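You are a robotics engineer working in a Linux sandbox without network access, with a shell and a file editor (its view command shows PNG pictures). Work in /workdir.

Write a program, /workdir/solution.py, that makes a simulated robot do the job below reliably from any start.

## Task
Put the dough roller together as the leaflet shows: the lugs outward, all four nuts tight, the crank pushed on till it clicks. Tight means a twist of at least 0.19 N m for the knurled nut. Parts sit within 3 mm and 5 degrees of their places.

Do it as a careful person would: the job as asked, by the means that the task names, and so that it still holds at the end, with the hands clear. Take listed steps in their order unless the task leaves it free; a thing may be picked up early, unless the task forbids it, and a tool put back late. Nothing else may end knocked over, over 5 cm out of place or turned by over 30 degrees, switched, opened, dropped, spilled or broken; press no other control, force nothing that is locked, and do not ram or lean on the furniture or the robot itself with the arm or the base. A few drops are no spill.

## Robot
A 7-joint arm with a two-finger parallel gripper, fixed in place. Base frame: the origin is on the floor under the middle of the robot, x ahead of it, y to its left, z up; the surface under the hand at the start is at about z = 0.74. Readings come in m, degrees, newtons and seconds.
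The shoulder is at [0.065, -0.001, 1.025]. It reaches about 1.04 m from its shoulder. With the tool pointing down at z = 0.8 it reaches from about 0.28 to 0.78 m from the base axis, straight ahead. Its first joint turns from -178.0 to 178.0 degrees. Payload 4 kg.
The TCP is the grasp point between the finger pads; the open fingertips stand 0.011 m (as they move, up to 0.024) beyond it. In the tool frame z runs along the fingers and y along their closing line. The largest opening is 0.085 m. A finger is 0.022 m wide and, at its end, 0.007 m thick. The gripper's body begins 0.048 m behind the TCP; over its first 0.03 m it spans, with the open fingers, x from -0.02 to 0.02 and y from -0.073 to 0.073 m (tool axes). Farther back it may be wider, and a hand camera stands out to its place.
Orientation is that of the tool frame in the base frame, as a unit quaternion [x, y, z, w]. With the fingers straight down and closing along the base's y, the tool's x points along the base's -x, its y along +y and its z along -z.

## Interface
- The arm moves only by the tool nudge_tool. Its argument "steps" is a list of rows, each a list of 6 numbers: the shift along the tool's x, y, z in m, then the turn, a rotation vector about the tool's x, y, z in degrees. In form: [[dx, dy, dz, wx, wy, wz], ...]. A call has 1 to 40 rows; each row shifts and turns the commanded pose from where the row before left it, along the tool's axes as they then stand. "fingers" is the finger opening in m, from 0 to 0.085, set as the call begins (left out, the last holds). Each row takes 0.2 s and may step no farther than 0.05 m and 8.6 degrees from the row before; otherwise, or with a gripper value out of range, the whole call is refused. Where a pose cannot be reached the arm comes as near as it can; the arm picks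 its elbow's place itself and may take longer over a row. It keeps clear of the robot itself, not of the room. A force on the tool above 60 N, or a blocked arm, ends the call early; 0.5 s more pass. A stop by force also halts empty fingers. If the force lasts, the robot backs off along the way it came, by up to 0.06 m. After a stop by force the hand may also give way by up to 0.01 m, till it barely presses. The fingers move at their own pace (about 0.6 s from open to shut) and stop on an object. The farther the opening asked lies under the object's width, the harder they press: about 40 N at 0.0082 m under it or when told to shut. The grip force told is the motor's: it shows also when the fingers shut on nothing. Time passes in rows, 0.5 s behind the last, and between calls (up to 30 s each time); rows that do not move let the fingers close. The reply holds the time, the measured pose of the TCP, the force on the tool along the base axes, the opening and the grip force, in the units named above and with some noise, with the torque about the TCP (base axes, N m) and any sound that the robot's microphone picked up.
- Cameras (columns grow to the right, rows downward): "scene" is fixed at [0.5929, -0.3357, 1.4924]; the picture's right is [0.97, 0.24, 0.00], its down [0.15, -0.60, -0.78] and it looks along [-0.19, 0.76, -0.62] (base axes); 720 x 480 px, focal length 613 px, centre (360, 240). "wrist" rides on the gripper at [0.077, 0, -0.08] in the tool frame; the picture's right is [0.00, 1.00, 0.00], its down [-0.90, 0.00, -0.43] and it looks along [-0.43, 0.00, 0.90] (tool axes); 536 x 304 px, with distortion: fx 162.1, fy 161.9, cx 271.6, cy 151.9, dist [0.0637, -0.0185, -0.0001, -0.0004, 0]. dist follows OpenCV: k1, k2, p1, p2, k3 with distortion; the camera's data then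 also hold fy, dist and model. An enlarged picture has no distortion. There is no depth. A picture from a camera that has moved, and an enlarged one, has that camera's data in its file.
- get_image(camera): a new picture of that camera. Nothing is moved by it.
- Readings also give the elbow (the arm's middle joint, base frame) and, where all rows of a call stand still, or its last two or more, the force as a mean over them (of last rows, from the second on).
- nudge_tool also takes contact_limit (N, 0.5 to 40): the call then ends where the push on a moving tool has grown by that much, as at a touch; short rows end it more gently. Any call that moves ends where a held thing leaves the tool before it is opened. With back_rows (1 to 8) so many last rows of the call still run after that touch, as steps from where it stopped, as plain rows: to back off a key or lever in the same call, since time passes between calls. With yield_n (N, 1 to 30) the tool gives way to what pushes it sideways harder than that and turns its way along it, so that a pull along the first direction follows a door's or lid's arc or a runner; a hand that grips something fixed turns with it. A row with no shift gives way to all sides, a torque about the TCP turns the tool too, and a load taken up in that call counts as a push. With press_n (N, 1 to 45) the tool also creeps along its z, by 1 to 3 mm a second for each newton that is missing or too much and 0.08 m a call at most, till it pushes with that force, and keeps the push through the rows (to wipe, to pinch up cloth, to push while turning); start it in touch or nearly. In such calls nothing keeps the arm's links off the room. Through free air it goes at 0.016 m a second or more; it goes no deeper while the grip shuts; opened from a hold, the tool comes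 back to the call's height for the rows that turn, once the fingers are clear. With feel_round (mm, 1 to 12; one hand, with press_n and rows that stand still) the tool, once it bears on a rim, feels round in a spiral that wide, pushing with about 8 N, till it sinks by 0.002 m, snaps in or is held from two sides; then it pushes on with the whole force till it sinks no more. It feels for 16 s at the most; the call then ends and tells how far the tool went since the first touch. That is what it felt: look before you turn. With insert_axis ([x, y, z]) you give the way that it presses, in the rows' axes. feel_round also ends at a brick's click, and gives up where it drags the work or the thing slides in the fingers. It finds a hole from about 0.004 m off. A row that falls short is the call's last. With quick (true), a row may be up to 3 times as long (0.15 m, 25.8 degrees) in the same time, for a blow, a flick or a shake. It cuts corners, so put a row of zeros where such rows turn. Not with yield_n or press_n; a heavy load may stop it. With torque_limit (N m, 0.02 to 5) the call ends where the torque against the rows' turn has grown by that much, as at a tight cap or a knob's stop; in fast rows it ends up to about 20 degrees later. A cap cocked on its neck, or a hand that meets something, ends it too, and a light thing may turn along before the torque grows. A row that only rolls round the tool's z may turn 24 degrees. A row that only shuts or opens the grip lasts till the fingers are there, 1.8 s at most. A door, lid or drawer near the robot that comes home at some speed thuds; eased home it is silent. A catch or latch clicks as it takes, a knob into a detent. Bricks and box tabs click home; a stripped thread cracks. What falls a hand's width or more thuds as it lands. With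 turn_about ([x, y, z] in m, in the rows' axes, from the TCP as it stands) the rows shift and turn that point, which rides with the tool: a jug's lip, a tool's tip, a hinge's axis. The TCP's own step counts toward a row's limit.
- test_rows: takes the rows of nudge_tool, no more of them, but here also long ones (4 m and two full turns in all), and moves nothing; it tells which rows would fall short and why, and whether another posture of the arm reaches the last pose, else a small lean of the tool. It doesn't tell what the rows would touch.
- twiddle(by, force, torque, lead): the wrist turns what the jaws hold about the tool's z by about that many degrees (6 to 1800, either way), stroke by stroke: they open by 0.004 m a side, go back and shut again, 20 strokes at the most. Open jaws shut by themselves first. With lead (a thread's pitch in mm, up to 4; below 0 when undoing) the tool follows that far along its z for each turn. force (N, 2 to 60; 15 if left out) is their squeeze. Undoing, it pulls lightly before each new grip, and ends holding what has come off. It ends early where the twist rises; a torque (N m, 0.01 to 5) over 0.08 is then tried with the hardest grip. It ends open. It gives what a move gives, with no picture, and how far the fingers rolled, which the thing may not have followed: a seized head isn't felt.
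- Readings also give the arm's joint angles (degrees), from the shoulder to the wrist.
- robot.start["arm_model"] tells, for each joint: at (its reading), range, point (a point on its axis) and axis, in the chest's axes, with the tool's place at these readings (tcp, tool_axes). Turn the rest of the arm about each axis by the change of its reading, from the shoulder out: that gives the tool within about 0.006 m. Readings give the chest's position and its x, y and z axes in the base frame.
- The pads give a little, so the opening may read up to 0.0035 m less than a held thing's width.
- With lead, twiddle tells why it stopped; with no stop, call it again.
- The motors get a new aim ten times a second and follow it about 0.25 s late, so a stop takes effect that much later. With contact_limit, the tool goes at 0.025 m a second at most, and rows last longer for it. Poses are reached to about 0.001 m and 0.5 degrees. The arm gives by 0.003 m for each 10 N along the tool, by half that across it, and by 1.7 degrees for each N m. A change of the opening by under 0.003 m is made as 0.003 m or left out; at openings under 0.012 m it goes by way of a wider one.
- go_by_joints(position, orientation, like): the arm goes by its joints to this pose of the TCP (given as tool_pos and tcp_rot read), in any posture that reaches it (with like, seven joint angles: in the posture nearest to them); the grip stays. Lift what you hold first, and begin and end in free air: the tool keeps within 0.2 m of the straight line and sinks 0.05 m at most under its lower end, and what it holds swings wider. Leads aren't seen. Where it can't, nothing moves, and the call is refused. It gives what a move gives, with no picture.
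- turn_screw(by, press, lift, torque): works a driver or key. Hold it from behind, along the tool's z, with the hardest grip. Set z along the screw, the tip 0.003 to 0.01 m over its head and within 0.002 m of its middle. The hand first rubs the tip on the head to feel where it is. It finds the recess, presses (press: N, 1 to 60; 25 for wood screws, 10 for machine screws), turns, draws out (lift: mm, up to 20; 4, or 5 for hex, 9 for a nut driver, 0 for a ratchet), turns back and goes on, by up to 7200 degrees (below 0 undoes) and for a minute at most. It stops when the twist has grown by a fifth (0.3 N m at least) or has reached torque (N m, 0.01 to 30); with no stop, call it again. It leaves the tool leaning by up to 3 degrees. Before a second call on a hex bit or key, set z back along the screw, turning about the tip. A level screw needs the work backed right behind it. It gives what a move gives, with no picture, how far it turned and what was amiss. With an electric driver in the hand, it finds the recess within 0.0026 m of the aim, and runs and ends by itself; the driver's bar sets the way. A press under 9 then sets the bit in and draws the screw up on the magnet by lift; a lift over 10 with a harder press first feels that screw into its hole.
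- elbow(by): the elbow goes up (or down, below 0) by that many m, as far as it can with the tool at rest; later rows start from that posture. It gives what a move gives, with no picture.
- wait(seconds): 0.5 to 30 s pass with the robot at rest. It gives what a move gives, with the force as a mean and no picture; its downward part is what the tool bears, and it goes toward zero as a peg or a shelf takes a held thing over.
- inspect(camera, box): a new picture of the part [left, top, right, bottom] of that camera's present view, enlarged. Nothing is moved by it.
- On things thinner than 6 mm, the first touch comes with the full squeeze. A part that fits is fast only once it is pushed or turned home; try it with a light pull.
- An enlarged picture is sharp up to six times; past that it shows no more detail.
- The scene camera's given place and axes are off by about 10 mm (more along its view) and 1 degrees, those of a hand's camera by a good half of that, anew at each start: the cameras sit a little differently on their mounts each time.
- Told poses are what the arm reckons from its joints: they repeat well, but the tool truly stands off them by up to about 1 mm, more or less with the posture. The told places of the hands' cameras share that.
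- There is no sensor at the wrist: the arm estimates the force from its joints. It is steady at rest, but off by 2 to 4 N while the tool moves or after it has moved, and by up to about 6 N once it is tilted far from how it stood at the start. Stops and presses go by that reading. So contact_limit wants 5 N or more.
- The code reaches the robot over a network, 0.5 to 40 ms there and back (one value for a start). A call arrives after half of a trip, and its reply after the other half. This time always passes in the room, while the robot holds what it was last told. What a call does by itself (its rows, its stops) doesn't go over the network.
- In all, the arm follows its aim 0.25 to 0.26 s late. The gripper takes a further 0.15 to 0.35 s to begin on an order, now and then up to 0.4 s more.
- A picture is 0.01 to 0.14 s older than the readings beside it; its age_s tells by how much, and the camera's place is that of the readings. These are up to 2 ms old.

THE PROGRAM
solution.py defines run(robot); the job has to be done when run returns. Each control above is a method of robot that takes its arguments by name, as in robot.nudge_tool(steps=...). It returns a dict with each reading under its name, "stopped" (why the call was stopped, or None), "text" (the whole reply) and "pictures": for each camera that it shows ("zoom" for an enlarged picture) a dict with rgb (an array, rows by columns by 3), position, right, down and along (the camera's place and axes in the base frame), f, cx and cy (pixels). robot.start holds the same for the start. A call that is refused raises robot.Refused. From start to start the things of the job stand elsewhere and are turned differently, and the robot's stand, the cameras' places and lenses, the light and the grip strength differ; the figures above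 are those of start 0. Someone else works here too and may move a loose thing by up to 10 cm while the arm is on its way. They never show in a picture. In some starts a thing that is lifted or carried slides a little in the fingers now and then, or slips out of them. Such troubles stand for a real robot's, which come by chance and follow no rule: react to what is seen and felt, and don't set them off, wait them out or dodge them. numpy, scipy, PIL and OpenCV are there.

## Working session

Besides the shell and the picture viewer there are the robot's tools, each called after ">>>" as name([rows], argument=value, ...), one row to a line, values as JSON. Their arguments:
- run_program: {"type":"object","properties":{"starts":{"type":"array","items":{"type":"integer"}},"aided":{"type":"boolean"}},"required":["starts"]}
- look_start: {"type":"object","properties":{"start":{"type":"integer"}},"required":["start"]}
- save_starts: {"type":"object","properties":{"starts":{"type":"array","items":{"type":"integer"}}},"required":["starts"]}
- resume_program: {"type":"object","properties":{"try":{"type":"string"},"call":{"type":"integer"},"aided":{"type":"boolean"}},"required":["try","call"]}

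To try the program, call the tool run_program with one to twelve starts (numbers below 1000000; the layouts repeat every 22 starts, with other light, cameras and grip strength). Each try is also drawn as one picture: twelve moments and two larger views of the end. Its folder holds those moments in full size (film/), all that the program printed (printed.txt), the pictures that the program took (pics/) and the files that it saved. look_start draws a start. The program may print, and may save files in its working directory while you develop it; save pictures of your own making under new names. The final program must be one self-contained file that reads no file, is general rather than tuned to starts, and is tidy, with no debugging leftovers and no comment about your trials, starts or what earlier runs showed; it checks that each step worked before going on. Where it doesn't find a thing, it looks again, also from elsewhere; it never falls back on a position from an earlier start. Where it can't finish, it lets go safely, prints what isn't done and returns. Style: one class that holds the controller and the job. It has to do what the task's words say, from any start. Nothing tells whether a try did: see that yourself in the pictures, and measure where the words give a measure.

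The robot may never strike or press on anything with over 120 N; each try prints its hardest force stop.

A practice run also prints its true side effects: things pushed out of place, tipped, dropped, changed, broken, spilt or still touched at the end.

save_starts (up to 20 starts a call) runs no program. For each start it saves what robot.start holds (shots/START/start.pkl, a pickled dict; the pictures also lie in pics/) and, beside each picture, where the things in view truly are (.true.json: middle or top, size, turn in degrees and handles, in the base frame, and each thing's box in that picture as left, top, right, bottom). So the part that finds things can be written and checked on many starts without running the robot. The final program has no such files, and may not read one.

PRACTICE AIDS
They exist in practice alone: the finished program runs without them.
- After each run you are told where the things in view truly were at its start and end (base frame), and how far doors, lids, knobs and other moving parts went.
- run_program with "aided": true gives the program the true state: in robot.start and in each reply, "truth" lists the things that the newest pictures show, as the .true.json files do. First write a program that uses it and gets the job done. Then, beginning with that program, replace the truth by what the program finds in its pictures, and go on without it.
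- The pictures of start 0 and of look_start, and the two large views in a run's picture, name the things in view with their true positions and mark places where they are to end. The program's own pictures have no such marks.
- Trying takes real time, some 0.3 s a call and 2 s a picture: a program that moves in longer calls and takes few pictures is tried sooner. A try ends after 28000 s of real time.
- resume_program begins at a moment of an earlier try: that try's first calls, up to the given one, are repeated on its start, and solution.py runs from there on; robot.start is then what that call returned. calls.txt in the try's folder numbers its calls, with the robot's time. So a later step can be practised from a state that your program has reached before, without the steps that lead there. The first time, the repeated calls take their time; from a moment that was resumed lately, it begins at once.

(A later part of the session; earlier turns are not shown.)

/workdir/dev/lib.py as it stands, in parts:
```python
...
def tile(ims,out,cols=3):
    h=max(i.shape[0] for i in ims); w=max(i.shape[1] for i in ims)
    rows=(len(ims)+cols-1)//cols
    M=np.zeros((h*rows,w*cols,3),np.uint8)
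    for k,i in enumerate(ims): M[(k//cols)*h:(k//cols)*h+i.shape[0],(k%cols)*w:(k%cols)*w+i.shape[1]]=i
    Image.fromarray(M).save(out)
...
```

>>> run_program(starts=[2014,2017,2019,2020,2021,2022,2023,2024,2025,2026,2027,2028], aided=true)

```text
start 2014: the program ran to its end; ended at 1919 s after 634 calls; force stops 0; side effects: none; picture: runs/030_start2014/film.png
truly, at the start (base frame, m): brass bush middle [0.656, -0.064, 0.75], turned 2.0 degrees; brass bush middle [0.564, 0.186, 0.75], turned -161.0 degrees; spacer block middle [0.693, 0.221, 0.763], turned 7.0 degrees; spacer block middle [0.623, 0.413, 0.763], turned -22.0 degrees; pressure block middle [0.587, 0.271, 0.75], turned -164.0 degrees; pressure block middle [0.656, 0.099, 0.75], turned -103.0 degrees; driving roller middle [0.154, 0.562, 0.774], turned -141.0 degrees; idle roller middle [0.212, 0.634, 0.774], turned -141.0 degrees; bearing bridge middle [0.24, 0.241, 0.746], turned -110.0 degrees; bearing bridge middle [0.297, 0.301, 0.746], turned -151.0 degrees; knurled nut middle [0.43, 0.52, 0.748], turned -58.0 degrees; knurled nut middle [0.351, 0.528, 0.748], turned -115.0 degrees; knurled nut middle [0.579, 0.488, 0.748], turned -63.0 degrees; knurled nut middle [0.495, 0.175, 0.748], turned 44.0 degrees; crank middle [0.734, 0.36, 0.752], turned 27.0 degrees
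truly, at the end (base frame, m): brass bush middle [0.493, 0.271, 0.82], turned -45.0 degrees; brass bush middle [0.343, 0.421, 0.82], turned 135.0 degrees; spacer block middle [0.492, 0.272, 0.853], turned -45.0 degrees; spacer block middle [0.342, 0.422, 0.853], turned 135.0 degrees; pressure block middle [0.343, 0.422, 0.886], turned 135.0 degrees; pressure block middle [0.492, 0.271, 0.886], turned -45.0 degrees; driving roller middle [0.43, 0.334, 0.829], turned -135.0 degrees; idle roller middle [0.417, 0.346, 0.875], turned -135.0 degrees; bearing bridge middle [0.486, 0.278, 0.902], turned -45.0 degrees; bearing bridge middle [0.348, 0.416, 0.902], turned 135.0 degrees; knurled nut middle [0.506, 0.298, 0.916], turned 48.0 degrees; knurled nut middle [0.369, 0.435, 0.916], turned -63.0 degrees; knurled nut middle [0.328, 0.394, 0.916], turned 1.0 degrees; knurled nut middle [0.465, 0.257, 0.916], turned 124.0 degrees; crank middle [0.544, 0.226, 0.797], turned 45.0 degrees
[633|143] The dough roller is put together.
[634|143] END wall 2564 cpu 128 fitted 15 clock 1918.5

start 2017: the program ran to its end; ended at 2166 s after 724 calls; force stops 0; side effects: none; picture: runs/030_start2017/film.png
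truly, at the start (base frame, m): brass bush middle [0.57, -0.14, 0.75], turned -81.0 degrees; brass bush middle [0.433, -0.332, 0.75], turned -18.0 degrees; spacer block middle [0.355, -0.112, 0.763], turned -9.0 degrees; spacer block middle [0.449, -0.053, 0.763], turned -70.0 degrees; pressure block middle [0.406, -0.237, 0.75], turned 57.0 degrees; pressure block middle [0.613, -0.065, 0.75], turned 117.0 degrees; driving roller middle [0.538, 0.426, 0.774], turned 161.0 degrees; idle roller middle [0.629, 0.414, 0.774], turned 161.0 degrees; bearing bridge middle [0.394, 0.565, 0.746], turned 14.0 degrees; bearing bridge middle [0.445, 0.262, 0.746], turned -86.0 degrees; knurled nut middle [0.519, 0.257, 0.748], turned -87.0 degrees; knurled nut middle [0.441, 0.094, 0.748], turned 5.0 degrees; knurled nut middle [0.385, 0.126, 0.748], turned -173.0 degrees; knurled nut middle [0.759, 0.068, 0.748], turned -101.0 degrees; crank middle [0.718, -0.191, 0.752], turned -3.0 degrees
truly, at the end (base frame, m): brass bush middle [0.54, 0.206, 0.82], turned 90.0 degrees; brass bush middle [0.54, -0.006, 0.82], turned -90.0 degrees; spacer block middle [0.54, 0.206, 0.853], turned 90.0 degrees; spacer block middle [0.54, -0.006, 0.853], turned -90.0 degrees; pressure block middle [0.54, 0.206, 0.886], turned 90.0 degrees; pressure block middle [0.54, -0.006, 0.886], turned -90.0 degrees; driving roller middle [0.54, 0.082, 0.829], turned 180.0 degrees; idle roller middle [0.54, 0.1, 0.875], turned -180.0 degrees; bearing bridge middle [0.54, 0.002, 0.902], turned -90.0 degrees; bearing bridge middle [0.54, 0.198, 0.902], turned -90.0 degrees; knurled nut middle [0.511, 0.003, 0.916], turned -100.0 degrees; knurled nut middle [0.569, 0.197, 0.916], turned -84.0 degrees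; knurled nut middle [0.511, 0.197, 0.916], turned -112.0 degrees; knurled nut middle [0.569, 0.003, 0.916], turned -130.0 degrees; crank middle [0.545, -0.075, 0.797], turned 0.0 degrees
[84|40] bush: the bush has left the fingers
[141|54] bush: the bush has left the fingers
[527|130] nut: the nut has left the fingers
[723|167] The dough roller is put together.
[724|167] END wall 2977 cpu 164 fitted 15 clock 2165.6

start 2019: the program ran to its end; ended at 2073 s after 636 calls; force stops 0; side effects: none; picture: runs/030_start2019/film.png
truly, at the start (base frame, m): brass bush middle [0.357, 0.155, 0.75], turned 105.0 degrees; brass bush middle [0.582, 0.055, 0.75], turned 61.0 degrees; spacer block middle [0.662, 0.435, 0.763], turned -80.0 degrees; spacer block middle [0.494, 0.264, 0.763], turned 111.0 degrees; pressure block middle [0.47, 0.188, 0.75], turned -97.0 degrees; pressure block middle [0.734, 0.305, 0.75], turned 75.0 degrees; driving roller middle [0.17, 0.631, 0.774], turned -147.0 degrees; idle roller middle [0.235, 0.696, 0.774], turned -147.0 degrees; bearing bridge middle [0.163, 0.484, 0.746], turned -139.0 degrees; bearing bridge middle [0.242, 0.292, 0.746], turned -113.0 degrees; knurled nut middle [0.509, 0.095, 0.748], turned -140.0 degrees; knurled nut middle [0.577, 0.184, 0.748], turned -91.0 degrees; knurled nut middle [0.154, 0.428, 0.748], turned 115.0 degrees; knurled nut middle [0.329, 0.274, 0.748], turned 120.0 degrees; crank middle [0.582, 0.34, 0.752], turned 53.0 degrees
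truly, at the end (base frame, m): brass bush middle [0.457, 0.306, 0.82], turned -45.0 degrees; spacer block middle [0.457, 0.307, 0.853], turned -45.0 degrees; pressure block middle [0.307, 0.457, 0.886], turned 135.0 degrees; pressure block middle [0.457, 0.307, 0.886], turned -45.0 degrees; driving roller middle [0.394, 0.37, 0.829], turned -135.0 degrees; idle roller middle [0.383, 0.381, 0.875], turned -135.0 degrees; bearing bridge middle [0.313, 0.451, 0.902], turned -45.0 degrees; bearing bridge middle [0.451, 0.313, 0.902], turned -45.0 degrees; knurled nut middle [0.471, 0.334, 0.916], turned -63.0 degrees; knurled nut middle [0.43, 0.293, 0.916], turned -12.0 degrees; knurled nut middle [0.334, 0.471, 0.916], turned 147.0 degrees; knurled nut middle [0.293, 0.43, 0.916], turned 151.0 degrees; crank middle [0.511, 0.264, 0.798], turned 45.0 degrees
[462|112] nut: the nut could not be turned (the grip shut on nothing)
[635|141] The dough roller is put together.
[636|141] END wall 2991 cpu 104 fitted 15 clock 2072.7

start 2020: the program ran to its end; ended at 2418 s after 999 calls; force stops 0; side effects: none; picture: runs/030_start2020/film.png
truly, at the start (base frame, m): brass bush middle [0.478, 0.2, 0.75], turned -19.0 degrees; brass bush middle [0.558, -0.007, 0.75], turned 6.0 degrees; spacer block middle [0.759, 0.209, 0.763], turned 136.0 degrees; spacer block middle [0.688, -0.011, 0.763], turned -159.0 degrees; pressure block middle [0.583, 0.16, 0.75], turned 36.0 degrees; pressure block middle [0.415, 0.056, 0.75], turned -130.0 degrees; driving roller middle [0.511, 0.587, 0.774], turned -179.0 degrees; idle roller middle [0.601, 0.607, 0.774], turned -179.0 degrees; bearing bridge middle [0.411, 0.472, 0.746], turned -179.0 degrees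; bearing bridge middle [0.469, 0.365, 0.746], turned 5.0 degrees; knurled nut middle [0.417, 0.232, 0.748], turned 105.0 degrees; knurled nut middle [0.482, 0.289, 0.748], turned 33.0 degrees; knurled nut middle [0.693, 0.203, 0.748], turned 4.0 degrees; crank middle [0.731, 0.093, 0.752], turned -7.0 degrees
truly, at the end (base frame, m): brass bush middle [0.59, 0.244, 0.82], turned -90.0 degrees; brass bush middle [0.59, 0.456, 0.82], turned 90.0 degrees; spacer block middle [0.59, 0.244, 0.853], turned -90.0 degrees; spacer block middle [0.59, 0.456, 0.853], turned 90.0 degrees; pressure block middle [0.59, 0.244, 0.886], turned -90.0 degrees; pressure block middle [0.59, 0.456, 0.886], turned 89.0 degrees; driving roller middle [0.59, 0.331, 0.829], turned 0.0 degrees; idle roller middle [0.59, 0.35, 0.875], turned 180.0 degrees; bearing bridge middle [0.59, 0.252, 0.902], turned 90.0 degrees; bearing bridge middle [0.59, 0.447, 0.902], turned -91.0 degrees; knurled nut middle [0.561, 0.447, 0.916], turned 166.0 degrees; knurled nut middle [0.619, 0.447, 0.916], turned 39.0 degrees; knurled nut middle [0.561, 0.253, 0.916], turned 22.0 degrees; knurled nut middle [0.719, 0.275, 0.748], turned 100.0 degrees; crank middle [0.731, 0.093, 0.752], turned -7.0 degrees
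[998|261] Not finished: no nut was found that could be taken. Still to fit: 1 x nut, 1 x crank
[999|261] END wall 2961 cpu 295 fitted 13 clock 2417.5

start 2021: the program ran to its end; ended at 2094 s after 778 calls; force stops 0; side effects: none; picture: runs/030_start2021/film.png
truly, at the start (base frame, m): brass bush middle [0.409, 0.184, 0.75], turned 57.0 degrees; brass bush middle [0.805, 0.156, 0.75], turned -152.0 degrees; spacer block middle [0.547, 0.183, 0.763], turned 49.0 degrees; spacer block middle [0.684, 0.21, 0.763], turned -167.0 degrees; pressure block middle [0.605, 0.121, 0.75], turned 58.0 degrees; pressure block middle [0.605, 0.284, 0.75], turned 168.0 degrees; driving roller middle [0.242, 0.594, 0.774], turned -129.0 degrees; idle roller middle [0.284, 0.676, 0.774], turned -129.0 degrees; bearing bridge middle [0.05, 0.653, 0.746], turned 136.0 degrees; bearing bridge middle [0.26, 0.373, 0.746], turned 65.0 degrees; knurled nut middle [0.556, 0.085, 0.748], turned -8.0 degrees; knurled nut middle [0.344, 0.328, 0.748], turned 112.0 degrees; knurled nut middle [0.083, 0.577, 0.748], turned -72.0 degrees; knurled nut middle [0.601, -0.042, 0.748], turned -18.0 degrees; crank middle [0.715, 0.426, 0.752], turned 63.0 degrees
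truly, at the end (base frame, m): brass bush middle [0.527, 0.306, 0.82], turned -45.0 degrees; spacer block middle [0.527, 0.307, 0.853], turned -45.0 degrees; pressure block middle [0.528, 0.307, 0.886], turned -45.0 degrees; driving roller middle [0.465, 0.369, 0.829], turned -135.0 degrees; idle roller middle [0.452, 0.382, 0.875], turned -135.0 degrees; bearing bridge middle [0.522, 0.313, 0.902], turned 135.0 degrees; bearing bridge middle [0.385, 0.451, 0.902], turned 135.0 degrees; knurled nut middle [0.364, 0.43, 0.916], turned 83.0 degrees; knurled nut middle [0.405, 0.471, 0.916], turned -139.0 degrees; knurled nut middle [0.542, 0.334, 0.916], turned -46.0 degrees; knurled nut middle [0.501, 0.293, 0.916], turned 78.0 degrees; crank middle [0.577, 0.259, 0.796], turned 45.0 degrees
[98|38] bush: the bush has left the fingers
[206|59] spacer: the spacer has left the fingers
[541|125] nut: the nut has left the fingers
[777|162] The dough roller is put together.
[778|162] END wall 2662 cpu 119 fitted 15 clock 2094.2

start 2022: the program ran to its end; ended at 1848 s after 606 calls; force stops 0; side effects: none; picture: runs/030_start2022/film.png
truly, at the start (base frame, m): brass bush middle [0.368, -0.182, 0.75], turned 177.0 degrees; brass bush middle [0.369, -0.072, 0.75], turned 87.0 degrees; spacer block middle [0.475, -0.154, 0.763], turned 17.0 degrees; spacer block middle [0.688, 0.091, 0.763], turned -81.0 degrees; pressure block middle [0.346, -0.258, 0.75], turned -77.0 degrees; pressure block middle [0.642, -0.422, 0.75], turned -88.0 degrees; driving roller middle [0.484, 0.299, 0.774], turned 177.0 degrees; idle roller middle [0.575, 0.313, 0.774], turned 177.0 degrees; bearing bridge middle [0.693, 0.18, 0.746], turned -108.0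 degrees; bearing bridge middle [0.371, 0.376, 0.746], turned 108.0 degrees; knurled nut middle [0.365, 0.274, 0.748], turned 11.0 degrees; knurled nut middle [0.37, 0.021, 0.748], turned -107.0 degrees; knurled nut middle [0.591, -0.265, 0.748], turned 143.0 degrees; knurled nut middle [0.416, -0.347, 0.748], turned 48.0 degrees; crank middle [0.7, -0.243, 0.752], turned 21.0 degrees; roller cradle middle [0.529, 0.316, 0.758], turned -93.0 degrees
truly, at the end (base frame, m): brass bush middle [0.54, -0.106, 0.82], turned -90.0 degrees; brass bush middle [0.54, 0.106, 0.82], turned 90.0 degrees; spacer block middle [0.54, -0.106, 0.853], turned -90.0 degrees; spacer block middle [0.54, 0.106, 0.853], turned 90.0 degrees; pressure block middle [0.54, 0.106, 0.886], turned 90.0 degrees; pressure block middle [0.54, -0.106, 0.886], turned -90.0 degrees; driving roller middle [0.54, -0.018, 0.829], turned 180.0 degrees; idle roller middle [0.54, 0.0, 0.875], turned 180.0 degrees; bearing bridge middle [0.54, 0.098, 0.902], turned -90.0 degrees; bearing bridge middle [0.539, -0.098, 0.902], turned 90.0 degrees; knurled nut middle [0.511, 0.097, 0.916], turned 28.0 degrees; knurled nut middle [0.569, 0.097, 0.916], turned -42.0 degrees; knurled nut middle [0.511, -0.097, 0.916], turned -138.0 degrees; knurled nut middle [0.569, -0.097, 0.916], turned 141.0 degrees; crank middle [0.542, -0.175, 0.797], turned 0.0 degrees
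[305|81] pressure block: the fingers did not close on the pressure block as they should
[605|133] The dough roller is put together.
[606|133] END wall 2406 cpu 112 fitted 15 clock 1848.2

start 2023: the program ran to its end; ended at 2382 s after 856 calls; force stops 0; side effects: none; picture: runs/030_start2023/film.png
truly, at the start (base frame, m): brass bush middle [0.451, 0.091, 0.75], turned 36.0 degrees; brass bush middle [0.646, 0.243, 0.75], turned -179.0 degrees; spacer block middle [0.439, 0.222, 0.763], turned -7.0 degrees; spacer block middle [0.656, 0.147, 0.763], turned 35.0 degrees; pressure block middle [0.837, 0.232, 0.75], turned -57.0 degrees; pressure block middle [0.749, -0.049, 0.75], turned 34.0 degrees; driving roller middle [0.269, 0.561, 0.774], turned -163.0 degrees; idle roller middle [0.35, 0.605, 0.774], turned -163.0 degrees; bearing bridge middle [0.092, 0.504, 0.746], turned 14.0 degrees; bearing bridge middle [0.165, 0.391, 0.746], turned -58.0 degrees; knurled nut middle [0.345, 0.33, 0.748], turned -152.0 degrees; knurled nut middle [0.617, 0.496, 0.748], turned -12.0 degrees; knurled nut middle [0.238, 0.363, 0.748], turned -134.0 degrees; knurled nut middle [0.55, 0.501, 0.748], turned 112.0 degrees; crank middle [0.731, 0.321, 0.752], turned 36.0 degrees
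truly, at the end (base frame, m): brass bush middle [0.563, 0.271, 0.82], turned -45.0 degrees; spacer block middle [0.563, 0.271, 0.853], turned -45.0 degrees; pressure block middle [0.413, 0.422, 0.886], turned 135.0 degrees; pressure block middle [0.563, 0.272, 0.886], turned -45.0 degrees; driving roller middle [0.501, 0.334, 0.829], turned -135.0 degrees; idle roller middle [0.489, 0.347, 0.875], turned -135.0 degrees; bearing bridge middle [0.557, 0.277, 0.902], turned -45.0 degrees; bearing bridge middle [0.419, 0.416, 0.902], turned -45.0 degrees; knurled nut middle [0.44, 0.435, 0.916], turned 133.0 degrees; knurled nut middle [0.536, 0.257, 0.916], turned 64.0 degrees; knurled nut middle [0.399, 0.394, 0.916], turned -85.0 degrees; knurled nut middle [0.577, 0.298, 0.916], turned 11.0 degrees; crank middle [0.612, 0.224, 0.796], turned 46.0 degrees
[90|40] bush: the bush has left the fingers
[306|82] pressure block: the pressure block has left the fingers
[515|119] bridge: the bridge has left the fingers
[586|136] nut: the nut did not get tight
[717|161] nut: the nut did not get tight
[855|187] The dough roller is put together.
[856|187] END wall 3094 cpu 154 fitted 15 clock 2382.4

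start 2024: the program ran to its end; ended at 1965 s after 642 calls; force stops 0; side effects: none; picture: runs/030_start2024/film.png
truly, at the start (base frame, m): brass bush middle [0.563, 0.406, 0.75], turned 95.0 degrees; brass bush middle [0.557, 0.205, 0.75], turned 8.0 degrees; spacer block middle [0.369, 0.274, 0.763], turned -120.0 degrees; spacer block middle [0.744, 0.236, 0.763], turned -78.0 degrees; pressure block middle [0.545, 0.551, 0.75], turned -15.0 degrees; pressure block middle [0.622, 0.451, 0.75], turned 163.0 degrees; driving roller middle [0.141, 0.631, 0.774], turned -135.0 degrees; idle roller middle [0.192, 0.708, 0.774], turned -135.0 degrees; bearing bridge middle [0.035, 0.529, 0.746], turned -127.0 degrees; bearing bridge middle [0.26, 0.752, 0.746], turned -173.0 degrees; knurled nut middle [0.232, 0.379, 0.748], turned 83.0 degrees; knurled nut middle [0.149, 0.521, 0.748], turned 146.0 degrees; knurled nut middle [0.316, 0.332, 0.748], turned 157.0 degrees; knurled nut middle [0.208, 0.481, 0.748], turned 118.0 degrees; crank middle [0.693, 0.392, 0.752], turned 45.0 degrees
truly, at the end (base frame, m): brass bush middle [0.457, 0.378, 0.82], turned -45.0 degrees; spacer block middle [0.457, 0.378, 0.853], turned -45.0 degrees; pressure block middle [0.457, 0.378, 0.886], turned -46.0 degrees; pressure block middle [0.307, 0.528, 0.886], turned 135.0 degrees; driving roller middle [0.395, 0.44, 0.829], turned -135.0 degrees; idle roller middle [0.382, 0.452, 0.875], turned -135.0 degrees; bearing bridge middle [0.451, 0.383, 0.902], turned 135.0 degrees; bearing bridge middle [0.313, 0.522, 0.902], turned 135.0 degrees; knurled nut middle [0.293, 0.501, 0.916], turned 142.0 degrees; knurled nut middle [0.471, 0.404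, 0.916], turned 158.0 degrees; knurled nut middle [0.43, 0.363, 0.916], turned -158.0 degrees; knurled nut middle [0.334, 0.542, 0.916], turned 167.0 degrees; crank middle [0.509, 0.332, 0.797], turned 45.0 degrees
[222|62] spacer: the spacer did not go in
[376|94] pressure block: the pressure block did not go in
[641|134] The dough roller is put together.
[642|134] END wall 2656 cpu 110 fitted 15 clock 1965.1

start 2025: the program ran to its end; ended at 2039 s after 693 calls; force stops 0; side effects: none; picture: runs/030_start2025/film.png
truly, at the start (base frame, m): brass bush middle [0.455, 0.082, 0.75], turned -92.0 degrees; brass bush middle [0.503, -0.009, 0.75], turned -85.0 degrees; spacer block middle [0.212, 0.321, 0.763], turned 63.0 degrees; spacer block middle [0.612, 0.14, 0.763], turned -67.0 degrees; pressure block middle [0.339, 0.245, 0.75], turned 141.0 degrees; pressure block middle [0.577, 0.274, 0.75], turned 71.0 degrees; driving roller middle [0.065, 0.55, 0.774], turned -138.0 degrees; idle roller middle [0.119, 0.625, 0.774], turned -138.0 degrees; bearing bridge middle [0.288, 0.593, 0.746], turned -53.0 degrees; bearing bridge middle [0.242, 0.219, 0.746], turned 77.0 degrees; knurled nut middle [0.151, 0.395, 0.748], turned -84.0 degrees; knurled nut middle [0.513, 0.476, 0.748], turned 34.0 degrees; knurled nut middle [0.504, 0.394, 0.748], turned -63.0 degrees; knurled nut middle [0.542, 0.187, 0.748], turned -155.0 degrees; crank middle [0.674, 0.336, 0.752], turned 22.0 degrees
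truly, at the end (base frame, m): brass bush middle [0.421, 0.343, 0.82], turned -45.0 degrees; spacer block middle [0.422, 0.342, 0.853], turned -45.0 degrees; pressure block middle [0.272, 0.492, 0.886], turned 135.0 degrees; pressure block middle [0.422, 0.342, 0.886], turned -45.0 degrees; driving roller middle [0.36, 0.405, 0.829], turned -135.0 degrees; idle roller middle [0.347, 0.417, 0.875], turned -135.0 degrees; bearing bridge middle [0.277, 0.486, 0.902], turned 135.0 degrees; bearing bridge middle [0.415, 0.349, 0.902], turned 135.0 degrees; knurled nut middle [0.299, 0.506, 0.916], turned -39.0 degrees; knurled nut middle [0.436, 0.369, 0.916], turned 140.0 degrees; knurled nut middle [0.395, 0.328, 0.916], turned 3.0 degrees; knurled nut middle [0.257, 0.465, 0.916], turned -47.0 degrees; crank middle [0.473, 0.297, 0.797], turned 45.0 degrees
[226|62] spacer: the spacer has left the fingers
[692|150] The dough roller is put together.
[693|150] END wall 2735 cpu 124 fitted 15 clock 2039.4

start 2026: the program ran to its end; ended at 2204 s after 757 calls; force stops 0; side effects: none; picture: runs/030_start2026/film.png
truly, at the start (base frame, m): brass bush middle [0.674, -0.06, 0.75], turned 159.0 degrees; brass bush middle [0.309, -0.001, 0.75], turned 79.0 degrees; spacer block middle [0.404, -0.119, 0.763], turned 178.0 degrees; spacer block middle [0.821, -0.118, 0.763], turned -106.0 degrees; pressure block middle [0.487, -0.306, 0.75], turned -26.0 degrees; pressure block middle [0.372, -0.229, 0.75], turned -109.0 degrees; driving roller middle [0.453, 0.366, 0.774], turned 165.0 degrees; idle roller middle [0.545, 0.36, 0.774], turned 165.0 degrees; bearing bridge middle [0.548, 0.18, 0.746], turned -128.0 degrees; bearing bridge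 middle [0.34, 0.062, 0.746], turned -82.0 degrees; knurled nut middle [0.358, 0.121, 0.748], turned 7.0 degrees; knurled nut middle [0.319, 0.352, 0.748], turned 37.0 degrees; knurled nut middle [0.267, -0.173, 0.748], turned 169.0 degrees; knurled nut middle [0.323, 0.193, 0.748], turned 87.0 degrees; crank middle [0.524, -0.148, 0.752], turned 26.0 degrees
truly, at the end (base frame, m): brass bush middle [0.49, -0.056, 0.82], turned -90.0 degrees; spacer block middle [0.49, -0.056, 0.853], turned -90.0 degrees; pressure block middle [0.49, -0.056, 0.886], turned -90.0 degrees; pressure block middle [0.49, 0.156, 0.886], turned 90.0 degrees; driving roller middle [0.49, 0.033, 0.829], turned -180.0 degrees; idle roller middle [0.49, 0.05, 0.875], turned -180.0 degrees; bearing bridge middle [0.49, -0.047, 0.902], turned 90.0 degrees; bearing bridge middle [0.49, 0.148, 0.902], turned -90.0 degrees; knurled nut middle [0.519, 0.147, 0.916], turned 34.0 degrees; knurled nut middle [0.461, -0.047, 0.916], turned 30.0 degrees; knurled nut middle [0.519, -0.047, 0.916], turned -124.0 degrees; knurled nut middle [0.461, 0.147, 0.916], turned 132.0 degrees; crank middle [0.493, -0.124, 0.797], turned 0.0 degrees
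[86|40] bush: the bush has left the fingers
[234|73] spacer: the spacer has left the fingers
[470|118] pressure block: the pressure block did not go in
[756|164] The dough roller is put together.
[757|164] END wall 2938 cpu 162 fitted 15 clock 2204.5

start 2027: the program ran to its end; ended at 2352 s after 851 calls; force stops 0; side effects: none; picture: runs/030_start2027/film.png
truly, at the start (base frame, m): brass bush middle [0.422, 0.318, 0.75], turned 38.0 degrees; brass bush middle [0.418, 0.141, 0.75], turned -135.0 degrees; spacer block middle [0.292, 0.304, 0.763], turned 100.0 degrees; spacer block middle [0.491, 0.121, 0.763], turned 23.0 degrees; pressure block middle [0.473, 0.55, 0.75], turned -86.0 degrees; pressure block middle [0.555, 0.443, 0.75], turned 70.0 degrees; driving roller middle [0.052, 0.652, 0.774], turned -129.0 degrees; idle roller middle [0.094, 0.734, 0.774], turned -129.0 degrees; bearing bridge middle [-0.053, 0.563, 0.746], turned -73.0 degrees; bearing bridge middle [0.278, 0.64, 0.746], turned 112.0 degrees; knurled nut middle [0.081, 0.384, 0.748], turned -124.0 degrees; knurled nut middle [0.283, 0.215, 0.748], turned -49.0 degrees; knurled nut middle [0.427, 0.243, 0.748], turned 85.0 degrees; knurled nut middle [0.369, 0.258, 0.748], turned -99.0 degrees; crank middle [0.565, 0.313, 0.752], turned 33.0 degrees
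truly, at the end (base frame, m): brass bush middle [0.237, 0.527, 0.82], turned 135.0 degrees; brass bush middle [0.386, 0.378, 0.82], turned -45.0 degrees; spacer block middle [0.386, 0.378, 0.853], turned -45.0 degrees; spacer block middle [0.237, 0.527, 0.853], turned 135.0 degrees; pressure block middle [0.386, 0.378, 0.886], turned -45.0 degrees; pressure block middle [0.237, 0.528, 0.886], turned 135.0 degrees; driving roller middle [0.324, 0.44, 0.829], turned -135.0 degrees; idle roller middle [0.313, 0.452, 0.875], turned -135.0 degrees; bearing bridge middle [0.38, 0.384, 0.902], turned -45.0 degrees; bearing bridge middle [0.243, 0.522, 0.902], turned 135.0 degrees; knurled nut middle [0.263, 0.542, 0.916], turned -92.0 degrees; knurled nut middle [0.359, 0.363, 0.916], turned -62.0 degrees; knurled nut middle [0.4, 0.404, 0.916], turned 148.0 degrees; knurled nut middle [0.222, 0.501, 0.916], turned -27.0 degrees; crank middle [0.439, 0.333, 0.797], turned 45.0 degrees
[205|56] spacer: the spacer did not go in
[380|94] bridge: the bridge has left the fingers
[554|121] nut: the nut has left the fingers
[637|138] nut: the nut could not be turned (the grip shut on nothing)
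[646|139] nut: the nut is the wrong way round
[759|163] nut: the nut could not be turned (the grip shut on nothing)
[794|172] crank: the crank has left the fingers
[850|187] The dough roller is put together.
[851|187] END wall 3107 cpu 149 fitted 15 clock 2351.9

start 2028: the program ran to its end; ended at 1953 s after 621 calls; force stops 0; side effects: none; picture: runs/030_start2028/film.png
truly, at the start (base frame, m): brass bush middle [0.621, 0.091, 0.75], turned 142.0 degrees; brass bush middle [0.768, 0.23, 0.75], turned -87.0 degrees; spacer block middle [0.415, 0.128, 0.763], turned -116.0 degrees; spacer block middle [0.589, 0.494, 0.763], turned 109.0 degrees; pressure block middle [0.214, 0.308, 0.75], turned -32.0 degrees; pressure block middle [0.658, 0.232, 0.75], turned 58.0 degrees; driving roller middle [0.175, 0.662, 0.774], turned -126.0 degrees; idle roller middle [0.213, 0.746, 0.774], turned -126.0 degrees; bearing bridge middle [0.001, 0.656, 0.746], turned 57.0 degrees; bearing bridge middle [0.109, 0.481, 0.746], turned 40.0 degrees; knurled nut middle [0.328, 0.181, 0.748], turned 141.0 degrees; knurled nut middle [0.17, 0.488, 0.748], turned 114.0 degrees; knurled nut middle [0.365, 0.248, 0.748], turned 155.0 degrees; knurled nut middle [0.618, 0.307, 0.748], turned -68.0 degrees; crank middle [0.547, 0.386, 0.752], turned 44.0 degrees
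truly, at the end (base frame, m): brass bush middle [0.421, 0.343, 0.82], turned -45.0 degrees; spacer block middle [0.421, 0.342, 0.853], turned -45.0 degrees; pressure block middle [0.422, 0.342, 0.886], turned -45.0 degrees; driving roller middle [0.359, 0.405, 0.829], turned -135.0 degrees; idle roller middle [0.347, 0.417, 0.875], turned -135.0 degrees; bearing bridge middle [0.416, 0.348, 0.902], turned -45.0 degrees; bearing bridge middle [0.278, 0.486, 0.902], turned -45.0 degrees; knurled nut middle [0.395, 0.328, 0.916], turned -154.0 degrees; knurled nut middle [0.299, 0.506, 0.916], turned 163.0 degrees; knurled nut middle [0.257, 0.465, 0.916], turned -101.0 degrees; knurled nut middle [0.436, 0.369, 0.916], turned -8.0 degrees; crank middle [0.473, 0.297, 0.797], turned 45.0 degrees
[620|136] The dough roller is put together.
[621|136] END wall 2756 cpu 91 fitted 15 clock 1952.9
```

```bash
cd /workdir; grep -a -n "choose\|!!\|set down\|== fitted\|search\|recognise\|scan" runs/030_start2020/log.txt | cut -c1-260 | sed -n '1,200p' | grep -a -i "nut\|search\|scan" | head -80
```

```text
3:[ 35|  9] search ['bush', 'driving roller', 'spacer', 'idle roller', 'pressure block', 'bridge', 'nut', 'crank'] mishap False
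10:[ 48| 19] recognise 1 ('nut',) [-663.0, -103.0, 15.0] [[0.22, 0.0]] -> None 0.0s
11:[ 48| 19] scan 0 -> 3 missing ['bush', 'spacer', 'pressure block', 'bridge', 'nut', 'crank']
19:[ 60| 28] recognise 1 ('nut',) [63.0, -107.0, 15.0] [[0.6, 0.0]] -> ('nut', '[62.2, -106.8, 0.0] yaw 88.1 tilt 0.0', 'err [0.9, -0.8, -0.3] yaw -2.0 vs 33.0 tilt 0') 0.0s
20:[ 61| 29] recognise 1 ('nut',) [148.0, 104.0, 15.0] [[0.64, 0.0]] -> ('nut', '[147.8, 104.3, 0.0] yaw 90.1 tilt 0.0', 'err [0.8, -0.7, -0.3] yaw -0.0 vs 4.0 tilt 0') 0.0s
21:[ 62| 30] recognise 1 ('nut',) [76.0, 130.0, 15.0] [[0.59, 0.0]] -> ('nut', '[75.4, 129.7, 0.0] yaw 90.4 tilt 0.0', 'err [0.3, -0.4, -0.4] yaw 0.3 vs 100.0 tilt 0') 0.0s
22:[ 62| 30] scan 3 -> 13 missing ['bush', 'nut']
24:[ 68| 33] recognise 1 ('nut',) [238.0, 445.0, 15.0] [[0.09, 0.0]] -> None 0.0s
25:[ 69| 34] recognise 1 ('nut',) [47.0, -32.0, 15.0] [[0.16, 0.0]] -> None 0.0s
26:[ 70| 35] recognise 1 ('nut',) [479.0, 445.0, 15.0] [[0.09, 0.0]] -> None 0.0s
27:[ 70| 35] scan 13 -> 14 missing ['nut']
30:[ 77| 39] recognise 1 ('nut',) [118.0, -173.0, 15.0] [[0.64, 0.0]] -> ('nut', '[118.4, -172.9, 0.0] yaw 89.9 tilt 0.0', 'err [-0.4, 0.2, -0.3] yaw -0.2 vs 105.0 tilt 0') 0.0s
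31:[ 77| 39] scan 14 -> 15 missing []
32:[ 77| 39] searched; unfound set() [('leaflet', '[-362.6, 172.4, 0.3] yaw -9.2 tilt 0.0'), ('cradle', '[-255.9, -35.7, 0.3] yaw 0.9 tilt 0.0')]
106:[203| 62] search ['spacer'] mishap [147.0, 177.0, 0.0]
107:[208| 63] scan 11 -> 11 missing ['spacer']
109:[225| 69] searched; unfound set() [('leaflet', '[-362.6, 172.4, 0.3] yaw -9.2 tilt 0.0'), ('cradle', '[-255.9, -35.7, 0.3] yaw 0.9 tilt 0.0')]
112:[230| 72] recognise 1 ('nut',) [410.0, 442.0, 15.0] [[0.1, 0.0]] -> None 0.0s
252:[473|112] choose nut seat w26 cost 93 at [62.2, -106.8, 0.0] yaw 88.1 tilt 0.0 lean 10>-62 j4 105 j6 23 j7 -10 76.7s
283:[514|117] == fitted nut clock 1182.5
284:[514|117] choose nut seat w26 cost 2 at [118.4, -172.9, 0.0] yaw 89.9 tilt 0.0 lean 0>-24 j4 110 j6 30 j7 -3 0.7s
316:[553|122] == fitted nut clock 1438.5
317:[553|122] choose nut seat w26 cost 3 at [147.8, 104.3, 0.0] yaw 90.1 tilt 0.0 lean 0>-24 j4 50 j6 66 j7 42 1.1s
347:[585|127] == fitted nut clock 1721.4
348:[585|127] choose nut STAGE w26 cost 18 at [75.4, 129.7, 0.0] yaw 90.4 tilt 0.0 lean 35>0 j4 51 j6 62 j7 -77 5.4s
349:[590|129] recognise 1 ('nut',) [-184.0, 194.0, 15.0] [[0.14, 0.0]] -> None 0.1s
351:[594|130] search ['nut'] mishap [73.0, 129.0, -0.0]
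352:[599|131] scan 1 -> 1 missing ['nut']
353:[616|137] recognise 3 ['nut'] [74.0, 129.0, 14.0] [[0.55, 0.55, 0.54]] -> ('nut', '[75.6, 129.5, -0.4] yaw -88.7 tilt 5.1', 'err [-0.1, 0.1, -0.8] yaw -178.8 vs 100.0 tilt 0') 2.1s
354:[616|137] searched; unfound set() [('leaflet', '[-362.6, 172.4, 0.3] yaw -9.2 tilt 0.0'), ('cradle', '[-255.9, -35.7, 0.3] yaw 0.9 tilt 0.0')]
355:[616|137] choose nut STAGE w26 cost 20 at [75.6, 129.5, -0.4] yaw -88.7 tilt 5.1 lean 35>-0 j4 52 j6 61 j7 -75 4.4s
356:[621|139] recognise 1 ('nut',) [-189.0, 204.0, 15.0] [[0.17, 0.0]] -> None 0.1s
358:[625|140] search ['nut'] mishap [76.0, 129.0, 0.0]
359:[630|141] scan 1 -> 1 missing ['nut']
360:[647|147] recognise 3 ['nut'] [74.0, 129.0, 14.0] [[0.55, 0.55, 0.55]] -> ('nut', '[75.4, 129.7, -0.9] yaw 58.1 tilt 5.2', 'err [-0.1, 0.3, -1.3] yaw -32.0 vs 100.0 tilt 0') 2.2s
361:[647|147] searched; unfound set() [('leaflet', '[-362.6, 172.4, 0.3] yaw -9.2 tilt 0.0'), ('cradle', '[-255.9, -35.7, 0.3] yaw 0.9 tilt 0.0')]
362:[647|147] choose nut STAGE w26 cost 21 at [75.4, 129.7, -0.9] yaw 58.1 tilt 5.2 lean 35>11 j4 36 j6 75 j7 -72 4.6s
363:[652|149] recognise 1 ('nut',) [-201.0, 313.0, 15.0] [[0.08, 0.0]] -> None 0.1s
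365:[656|150] search ['nut'] mishap [76.0, 130.0, 0.0]
366:[661|151] scan 1 -> 1 missing ['nut']
367:[678|157] recognise 3 ['nut'] [75.0, 130.0, 10.0] [[0.56, 0.56, 0.55]] -> ('nut', '[75.4, 129.0, -0.2] yaw 87.8 tilt 4.0', 'err [-0.3, 0.2, -0.6] yaw -2.3 vs 100.0 tilt 0') 2.2s
368:[678|157] searched; unfound set() [('leaflet', '[-362.6, 172.4, 0.3] yaw -9.2 tilt 0.0'), ('cradle', '[-255.9, -35.7, 0.3] yaw 0.9 tilt 0.0')]
369:[678|157] choose nut STAGE w26 cost 20 at [75.4, 129.0, -0.2] yaw 87.8 tilt 4.0 lean 36>-1 j4 53 j6 60 j7 -77 4.1s
370:[683|159] recognise 1 ('nut',) [-194.0, 200.0, 15.0] [[0.19, 0.0]] -> None 0.1s
371:[684|160] recognise 1 ('nut',) [-202.0, 289.0, 15.0] [[0.16, 0.0]] -> None 0.1s
373:[688|161] search ['nut'] mishap [76.0, 129.0, 0.0]
374:[693|162] scan 1 -> 1 missing ['nut']
375:[710|168] recognise 3 ['nut'] [74.0, 130.0, 10.0] [[0.54, 0.54, 0.53]] -> ('nut', '[75.3, 129.9, -0.2] yaw -3.4 tilt 4.8', 'err [0.1, 0.3, -0.6] yaw -93.5 vs 100.0 tilt 0') 2.3s
376:[710|168] searched; unfound set() [('leaflet', '[-362.6, 172.4, 0.3] yaw -9.2 tilt 0.0'), ('cradle', '[-255.9, -35.7, 0.3] yaw 0.9 tilt 0.0')]
377:[710|168] choose nut STAGE w26 cost 23 at [75.3, 129.9, -0.2] yaw -3.4 tilt 4.8 lean 31>8 j4 40 j6 71 j7 -75 4.2s
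380:[719|171] search ['nut'] mishap [76.0, 130.0, 1.0]
381:[724|172] scan 1 -> 1 missing ['nut']
382:[741|178] recognise 3 ['nut'] [74.0, 130.0, 14.0] [[0.57, 0.56, 0.56]] -> ('nut', '[75.8, 129.5, 0.0] yaw -87.9 tilt 5.1', 'err [-0.1, -0.0, -0.4] yaw -178.0 vs 100.0 tilt 0') 1.7s
383:[741|178] searched; unfound set() [('leaflet', '[-362.6, 172.4, 0.3] yaw -9.2 tilt 0.0'), ('cradle', '[-255.9, -35.7, 0.3] yaw 0.9 tilt 0.0')]
384:[741|178] choose nut STAGE w26 cost 20 at [75.8, 129.5, 0.0] yaw -87.9 tilt 5.1 lean 35>0 j4 51 j6 62 j7 -75 4.2s
385:[746|180] recognise 1 ('nut',) [-193.0, 203.0, 15.0] [[0.17, 0.0]] -> None 0.1s
387:[750|181] search ['nut'] mishap [78.0, 130.0, 2.0]
388:[755|182] scan 1 -> 1 missing ['nut']
389:[772|188] recognise 3 ['nut'] [74.0, 130.0, 14.0] [[0.56, 0.56, 0.56]] -> ('nut', '[75.5, 129.3, -0.4] yaw -90.2 tilt 5.0', 'err [-0.1, 0.2, -0.8] yaw 179.7 vs 100.0 tilt 0') 2.2s
390:[772|188] searched; unfound set() [('leaflet', '[-362.6, 172.4, 0.3] yaw -9.2 tilt 0.0'), ('cradle', '[-255.9, -35.7, 0.3] yaw 0.9 tilt 0.0')]
391:[772|188] choose nut STAGE w26 cost 20 at [75.5, 129.3, -0.4] yaw -90.2 tilt 5.0 lean 35>-1 j4 52 j6 61 j7 -77 4.4s
393:[780|190] search ['nut'] mishap [76.0, 129.0, 0.0]
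394:[785|191] scan 1 -> 1 missing ['nut']
395:[802|197] recognise 3 ['nut'] [74.0, 130.0, 10.0] [[0.56, 0.56, 0.55]] -> ('nut', '[75.6, 129.3, -0.2] yaw -88.3 tilt 5.0', 'err [-0.1, 0.2, -0.6] yaw -178.4 vs 100.0 tilt 0') 2.0s
396:[802|197] searched; unfound set() [('leaflet', '[-362.6, 172.4, 0.3] yaw -9.2 tilt 0.0'), ('cradle', '[-255.9, -35.7, 0.3] yaw 0.9 tilt 0.0')]
397:[802|197] choose nut STAGE w26 cost 19 at [75.6, 129.3, -0.2] yaw -88.3 tilt 5.0 lean 35>1 j4 50 j6 63 j7 -77 4.2s
398:[807|199] recognise 1 ('nut',) [-181.0, 194.0, 15.0] [[0.19, 0.0]] -> None 0.1s
400:[811|200] search ['nut'] mishap [78.0, 129.0, 1.0]
401:[816|201] scan 1 -> 1 missing ['nut']
402:[833|207] recognise 3 ['nut'] [74.0, 130.0, 10.0] [[0.56, 0.55, 0.55]] -> ('nut', '[75.7, 129.4, -0.1] yaw -159.9 tilt 4.2', 'err [-0.1, -0.1, -0.5] yaw 110.0 vs 100.0 tilt 0') 2.1s
403:[833|207] searched; unfound set() [('leaflet', '[-362.6, 172.4, 0.3] yaw -9.2 tilt 0.0'), ('cradle', '[-255.9, -35.7, 0.3] yaw 0.9 tilt 0.0')]
404:[833|207] choose nut STAGE w26 cost 19 at [75.7, 129.4, -0.1] yaw -159.9 tilt 4.2 lean 36>5 j4 45 j6 68 j7 -75 4.2s
407:[842|210] search ['nut'] mishap [78.0, 129.0, 1.0]
408:[847|211] scan 1 -> 1 missing ['nut']
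409:[864|217] recognise 3 ['nut'] [74.0, 129.0, 10.0] [[0.54, 0.54, 0.54]] -> ('nut', '[75.3, 129.4, -0.1] yaw -159.1 tilt 3.3', 'err [-0.1, 0.2, -0.5] yaw 110.8 vs 100.0 tilt 0') 2.0s
410:[864|217] searched; unfound set() [('leaflet', '[-362.6, 172.4, 0.3] yaw -9.2 tilt 0.0'), ('cradle', '[-255.9, -35.7, 0.3] yaw 0.9 tilt 0.0')]
411:[864|217] choose nut STAGE w26 cost 22 at [75.3, 129.4, -0.1] yaw -159.1 tilt 3.3 lean 32>5 j4 44 j6 67 j7 -78 4.1s
412:[869|219] recognise 1 ('nut',) [-175.0, 438.0, 15.0] [[0.09, 0.0]] -> None 0.0s
414:[873|220] search ['nut'] mishap [77.0, 130.0, 1.0]
415:[878|221] scan 1 -> 1 missing ['nut']
```

View /workdir/runs/030_start2020/film.png

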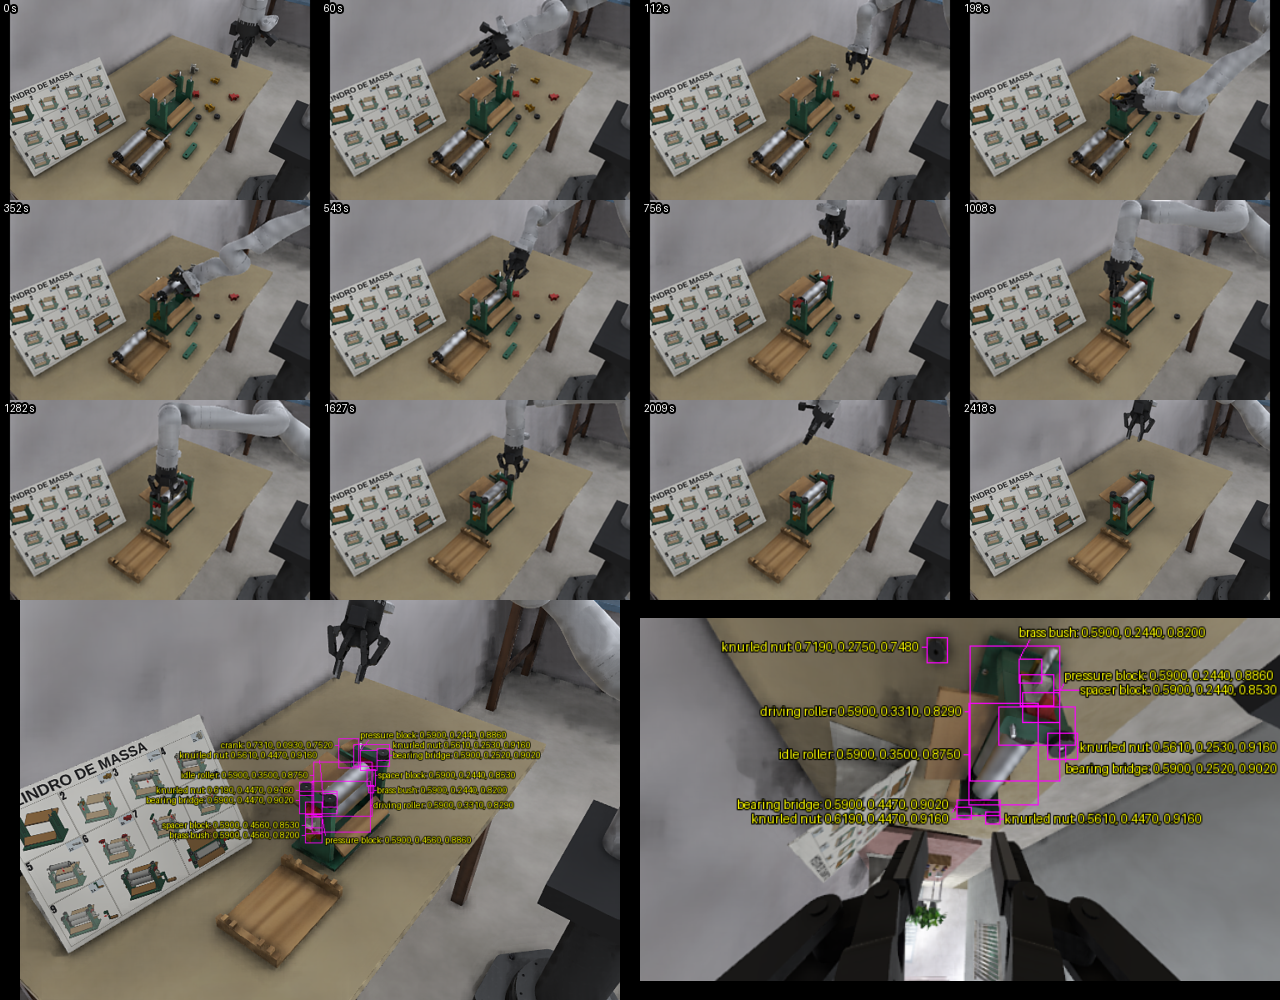

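```bash
cd /workdir && grep -a "sight_lying" runs/030_start2020/log.txt | cut -c1-200 | tail -16; ls runs/030_start2020/o*lying* | tail -14; python3 - <<'E'
import sys; sys.path.insert(0,'dev')
from lib import *
fs=sorted(glob.glob('runs/030_start2020/o*lying*'))
ims=[np.array(Image.open(f)) for f in fs[-14:-10]]
tile(ims,'dev/m.png',2)
E
```

```text
[521|119] sight_lying True [0.64, 0.64] [117.5, -171.9, 1.1] yaw 88.6 tilt 0.0 err [0.7, 1.0, 0.7] yaw -1.5 vs 105.0 tilt 0
[560|124] sight_lying True [0.56, 0.55] [146.8, 103.7, 0.0] yaw 88.9 tilt 0.0 err [0.2, 0.3, -0.3] yaw -1.2 vs 4.0 tilt 0
[593|130] sight_lying False [0.29, 0.28] [73.4, 129.2, -0.1] yaw 88.3 tilt 0.0 err [-0.2, 1.7, -0.5] yaw -1.8 vs 100.0 tilt 0
[624|140] sight_lying False [0.22, 0.23] [76.0, 129.4, 0.4] yaw -90.7 tilt 5.1 err [-0.1, -0.3, -0.0] yaw 179.2 vs 100.0 tilt 0
[655|150] sight_lying False [0.17, 0.17] [76.2, 129.6, 0.2] yaw 54.7 tilt 5.2 err [-0.1, -0.5, -0.3] yaw -35.4 vs 100.0 tilt 0
[687|161] sight_lying False [0.28, 0.28] [76.2, 128.7, 0.4] yaw 85.3 tilt 4.0 err [-0.6, -0.6, 0.0] yaw -4.8 vs 100.0 tilt 0
[718|171] sight_lying False [0.33, 0.33] [76.0, 129.9, 0.6] yaw -1.8 tilt 4.8 err [0.1, -0.4, 0.2] yaw -91.9 vs 100.0 tilt 0
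[749|181] sight_lying False [0.24, 0.25] [77.6, 130.1, 1.5] yaw -89.4 tilt 5.1 err [0.5, -1.9, 1.1] yaw -179.5 vs 100.0 tilt 0
[779|190] sight_lying False [0.24, 0.25] [76.2, 128.8, 0.2] yaw -92.1 tilt 5.0 err [-0.6, -0.5, -0.2] yaw 177.8 vs 100.0 tilt 0
[810|200] sight_lying False [0.25, 0.24] [78.0, 129.3, 1.1] yaw -91.1 tilt 5.0 err [-0.1, -2.2, 0.7] yaw 178.8 vs 100.0 tilt 0
[841|210] sight_lying False [0.25, 0.25] [77.8, 129.3, 1.3] yaw -167.7 tilt 4.2 err [-0.0, -2.1, 0.9] yaw 102.2 vs 100.0 tilt 0
[872|220] sight_lying False [0.3, 0.3] [76.9, 129.6, 1.0] yaw -163.2 tilt 3.3 err [0.1, -1.4, 0.6] yaw 106.7 vs 100.0 tilt 0
[904|231] sight_lying False [0.25, 0.25] [76.9, 129.3, 0.6] yaw -160.7 tilt 3.9 err [-0.2, -1.3, 0.2] yaw 109.2 vs 100.0 tilt 0
[935|241] sight_lying False [0.26, 0.25] [76.6, 128.5, 0.8] yaw 83.5 tilt 3.7 err [-0.8, -1.0, 0.4] yaw -6.6 vs 100.0 tilt 0
[966|251] sight_lying False [0.2, 0.21] [77.5, 129.4, 1.3] yaw -89.6 tilt 5.3 err [-0.2, -1.8, 0.9] yaw -179.7 vs 100.0 tilt 0
[997|261] sight_lying False [0.25, 0.24] [75.3, 129.9, 0.5] yaw 90.6 tilt 2.9 err [0.1, -0.1, 0.1] yaw 0.5 vs 100.0 tilt 0
runs/030_start2020/o130_lying.jpg
runs/030_start2020/o140_lying.jpg
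runs/030_start2020/o150_lying.jpg
runs/030_start2020/o161_lying.jpg
runs/030_start2020/o171_lying.jpg
runs/030_start2020/o181_lying.jpg
runs/030_start2020/o190_lying.jpg
runs/030_start2020/o200_lying.jpg
runs/030_start2020/o210_lying.jpg
runs/030_start2020/o220_lying.jpg
runs/030_start2020/o231_lying.jpg
runs/030_start2020/o241_lying.jpg
runs/030_start2020/o251_lying.jpg
runs/030_start2020/o261_lying.jpg
```

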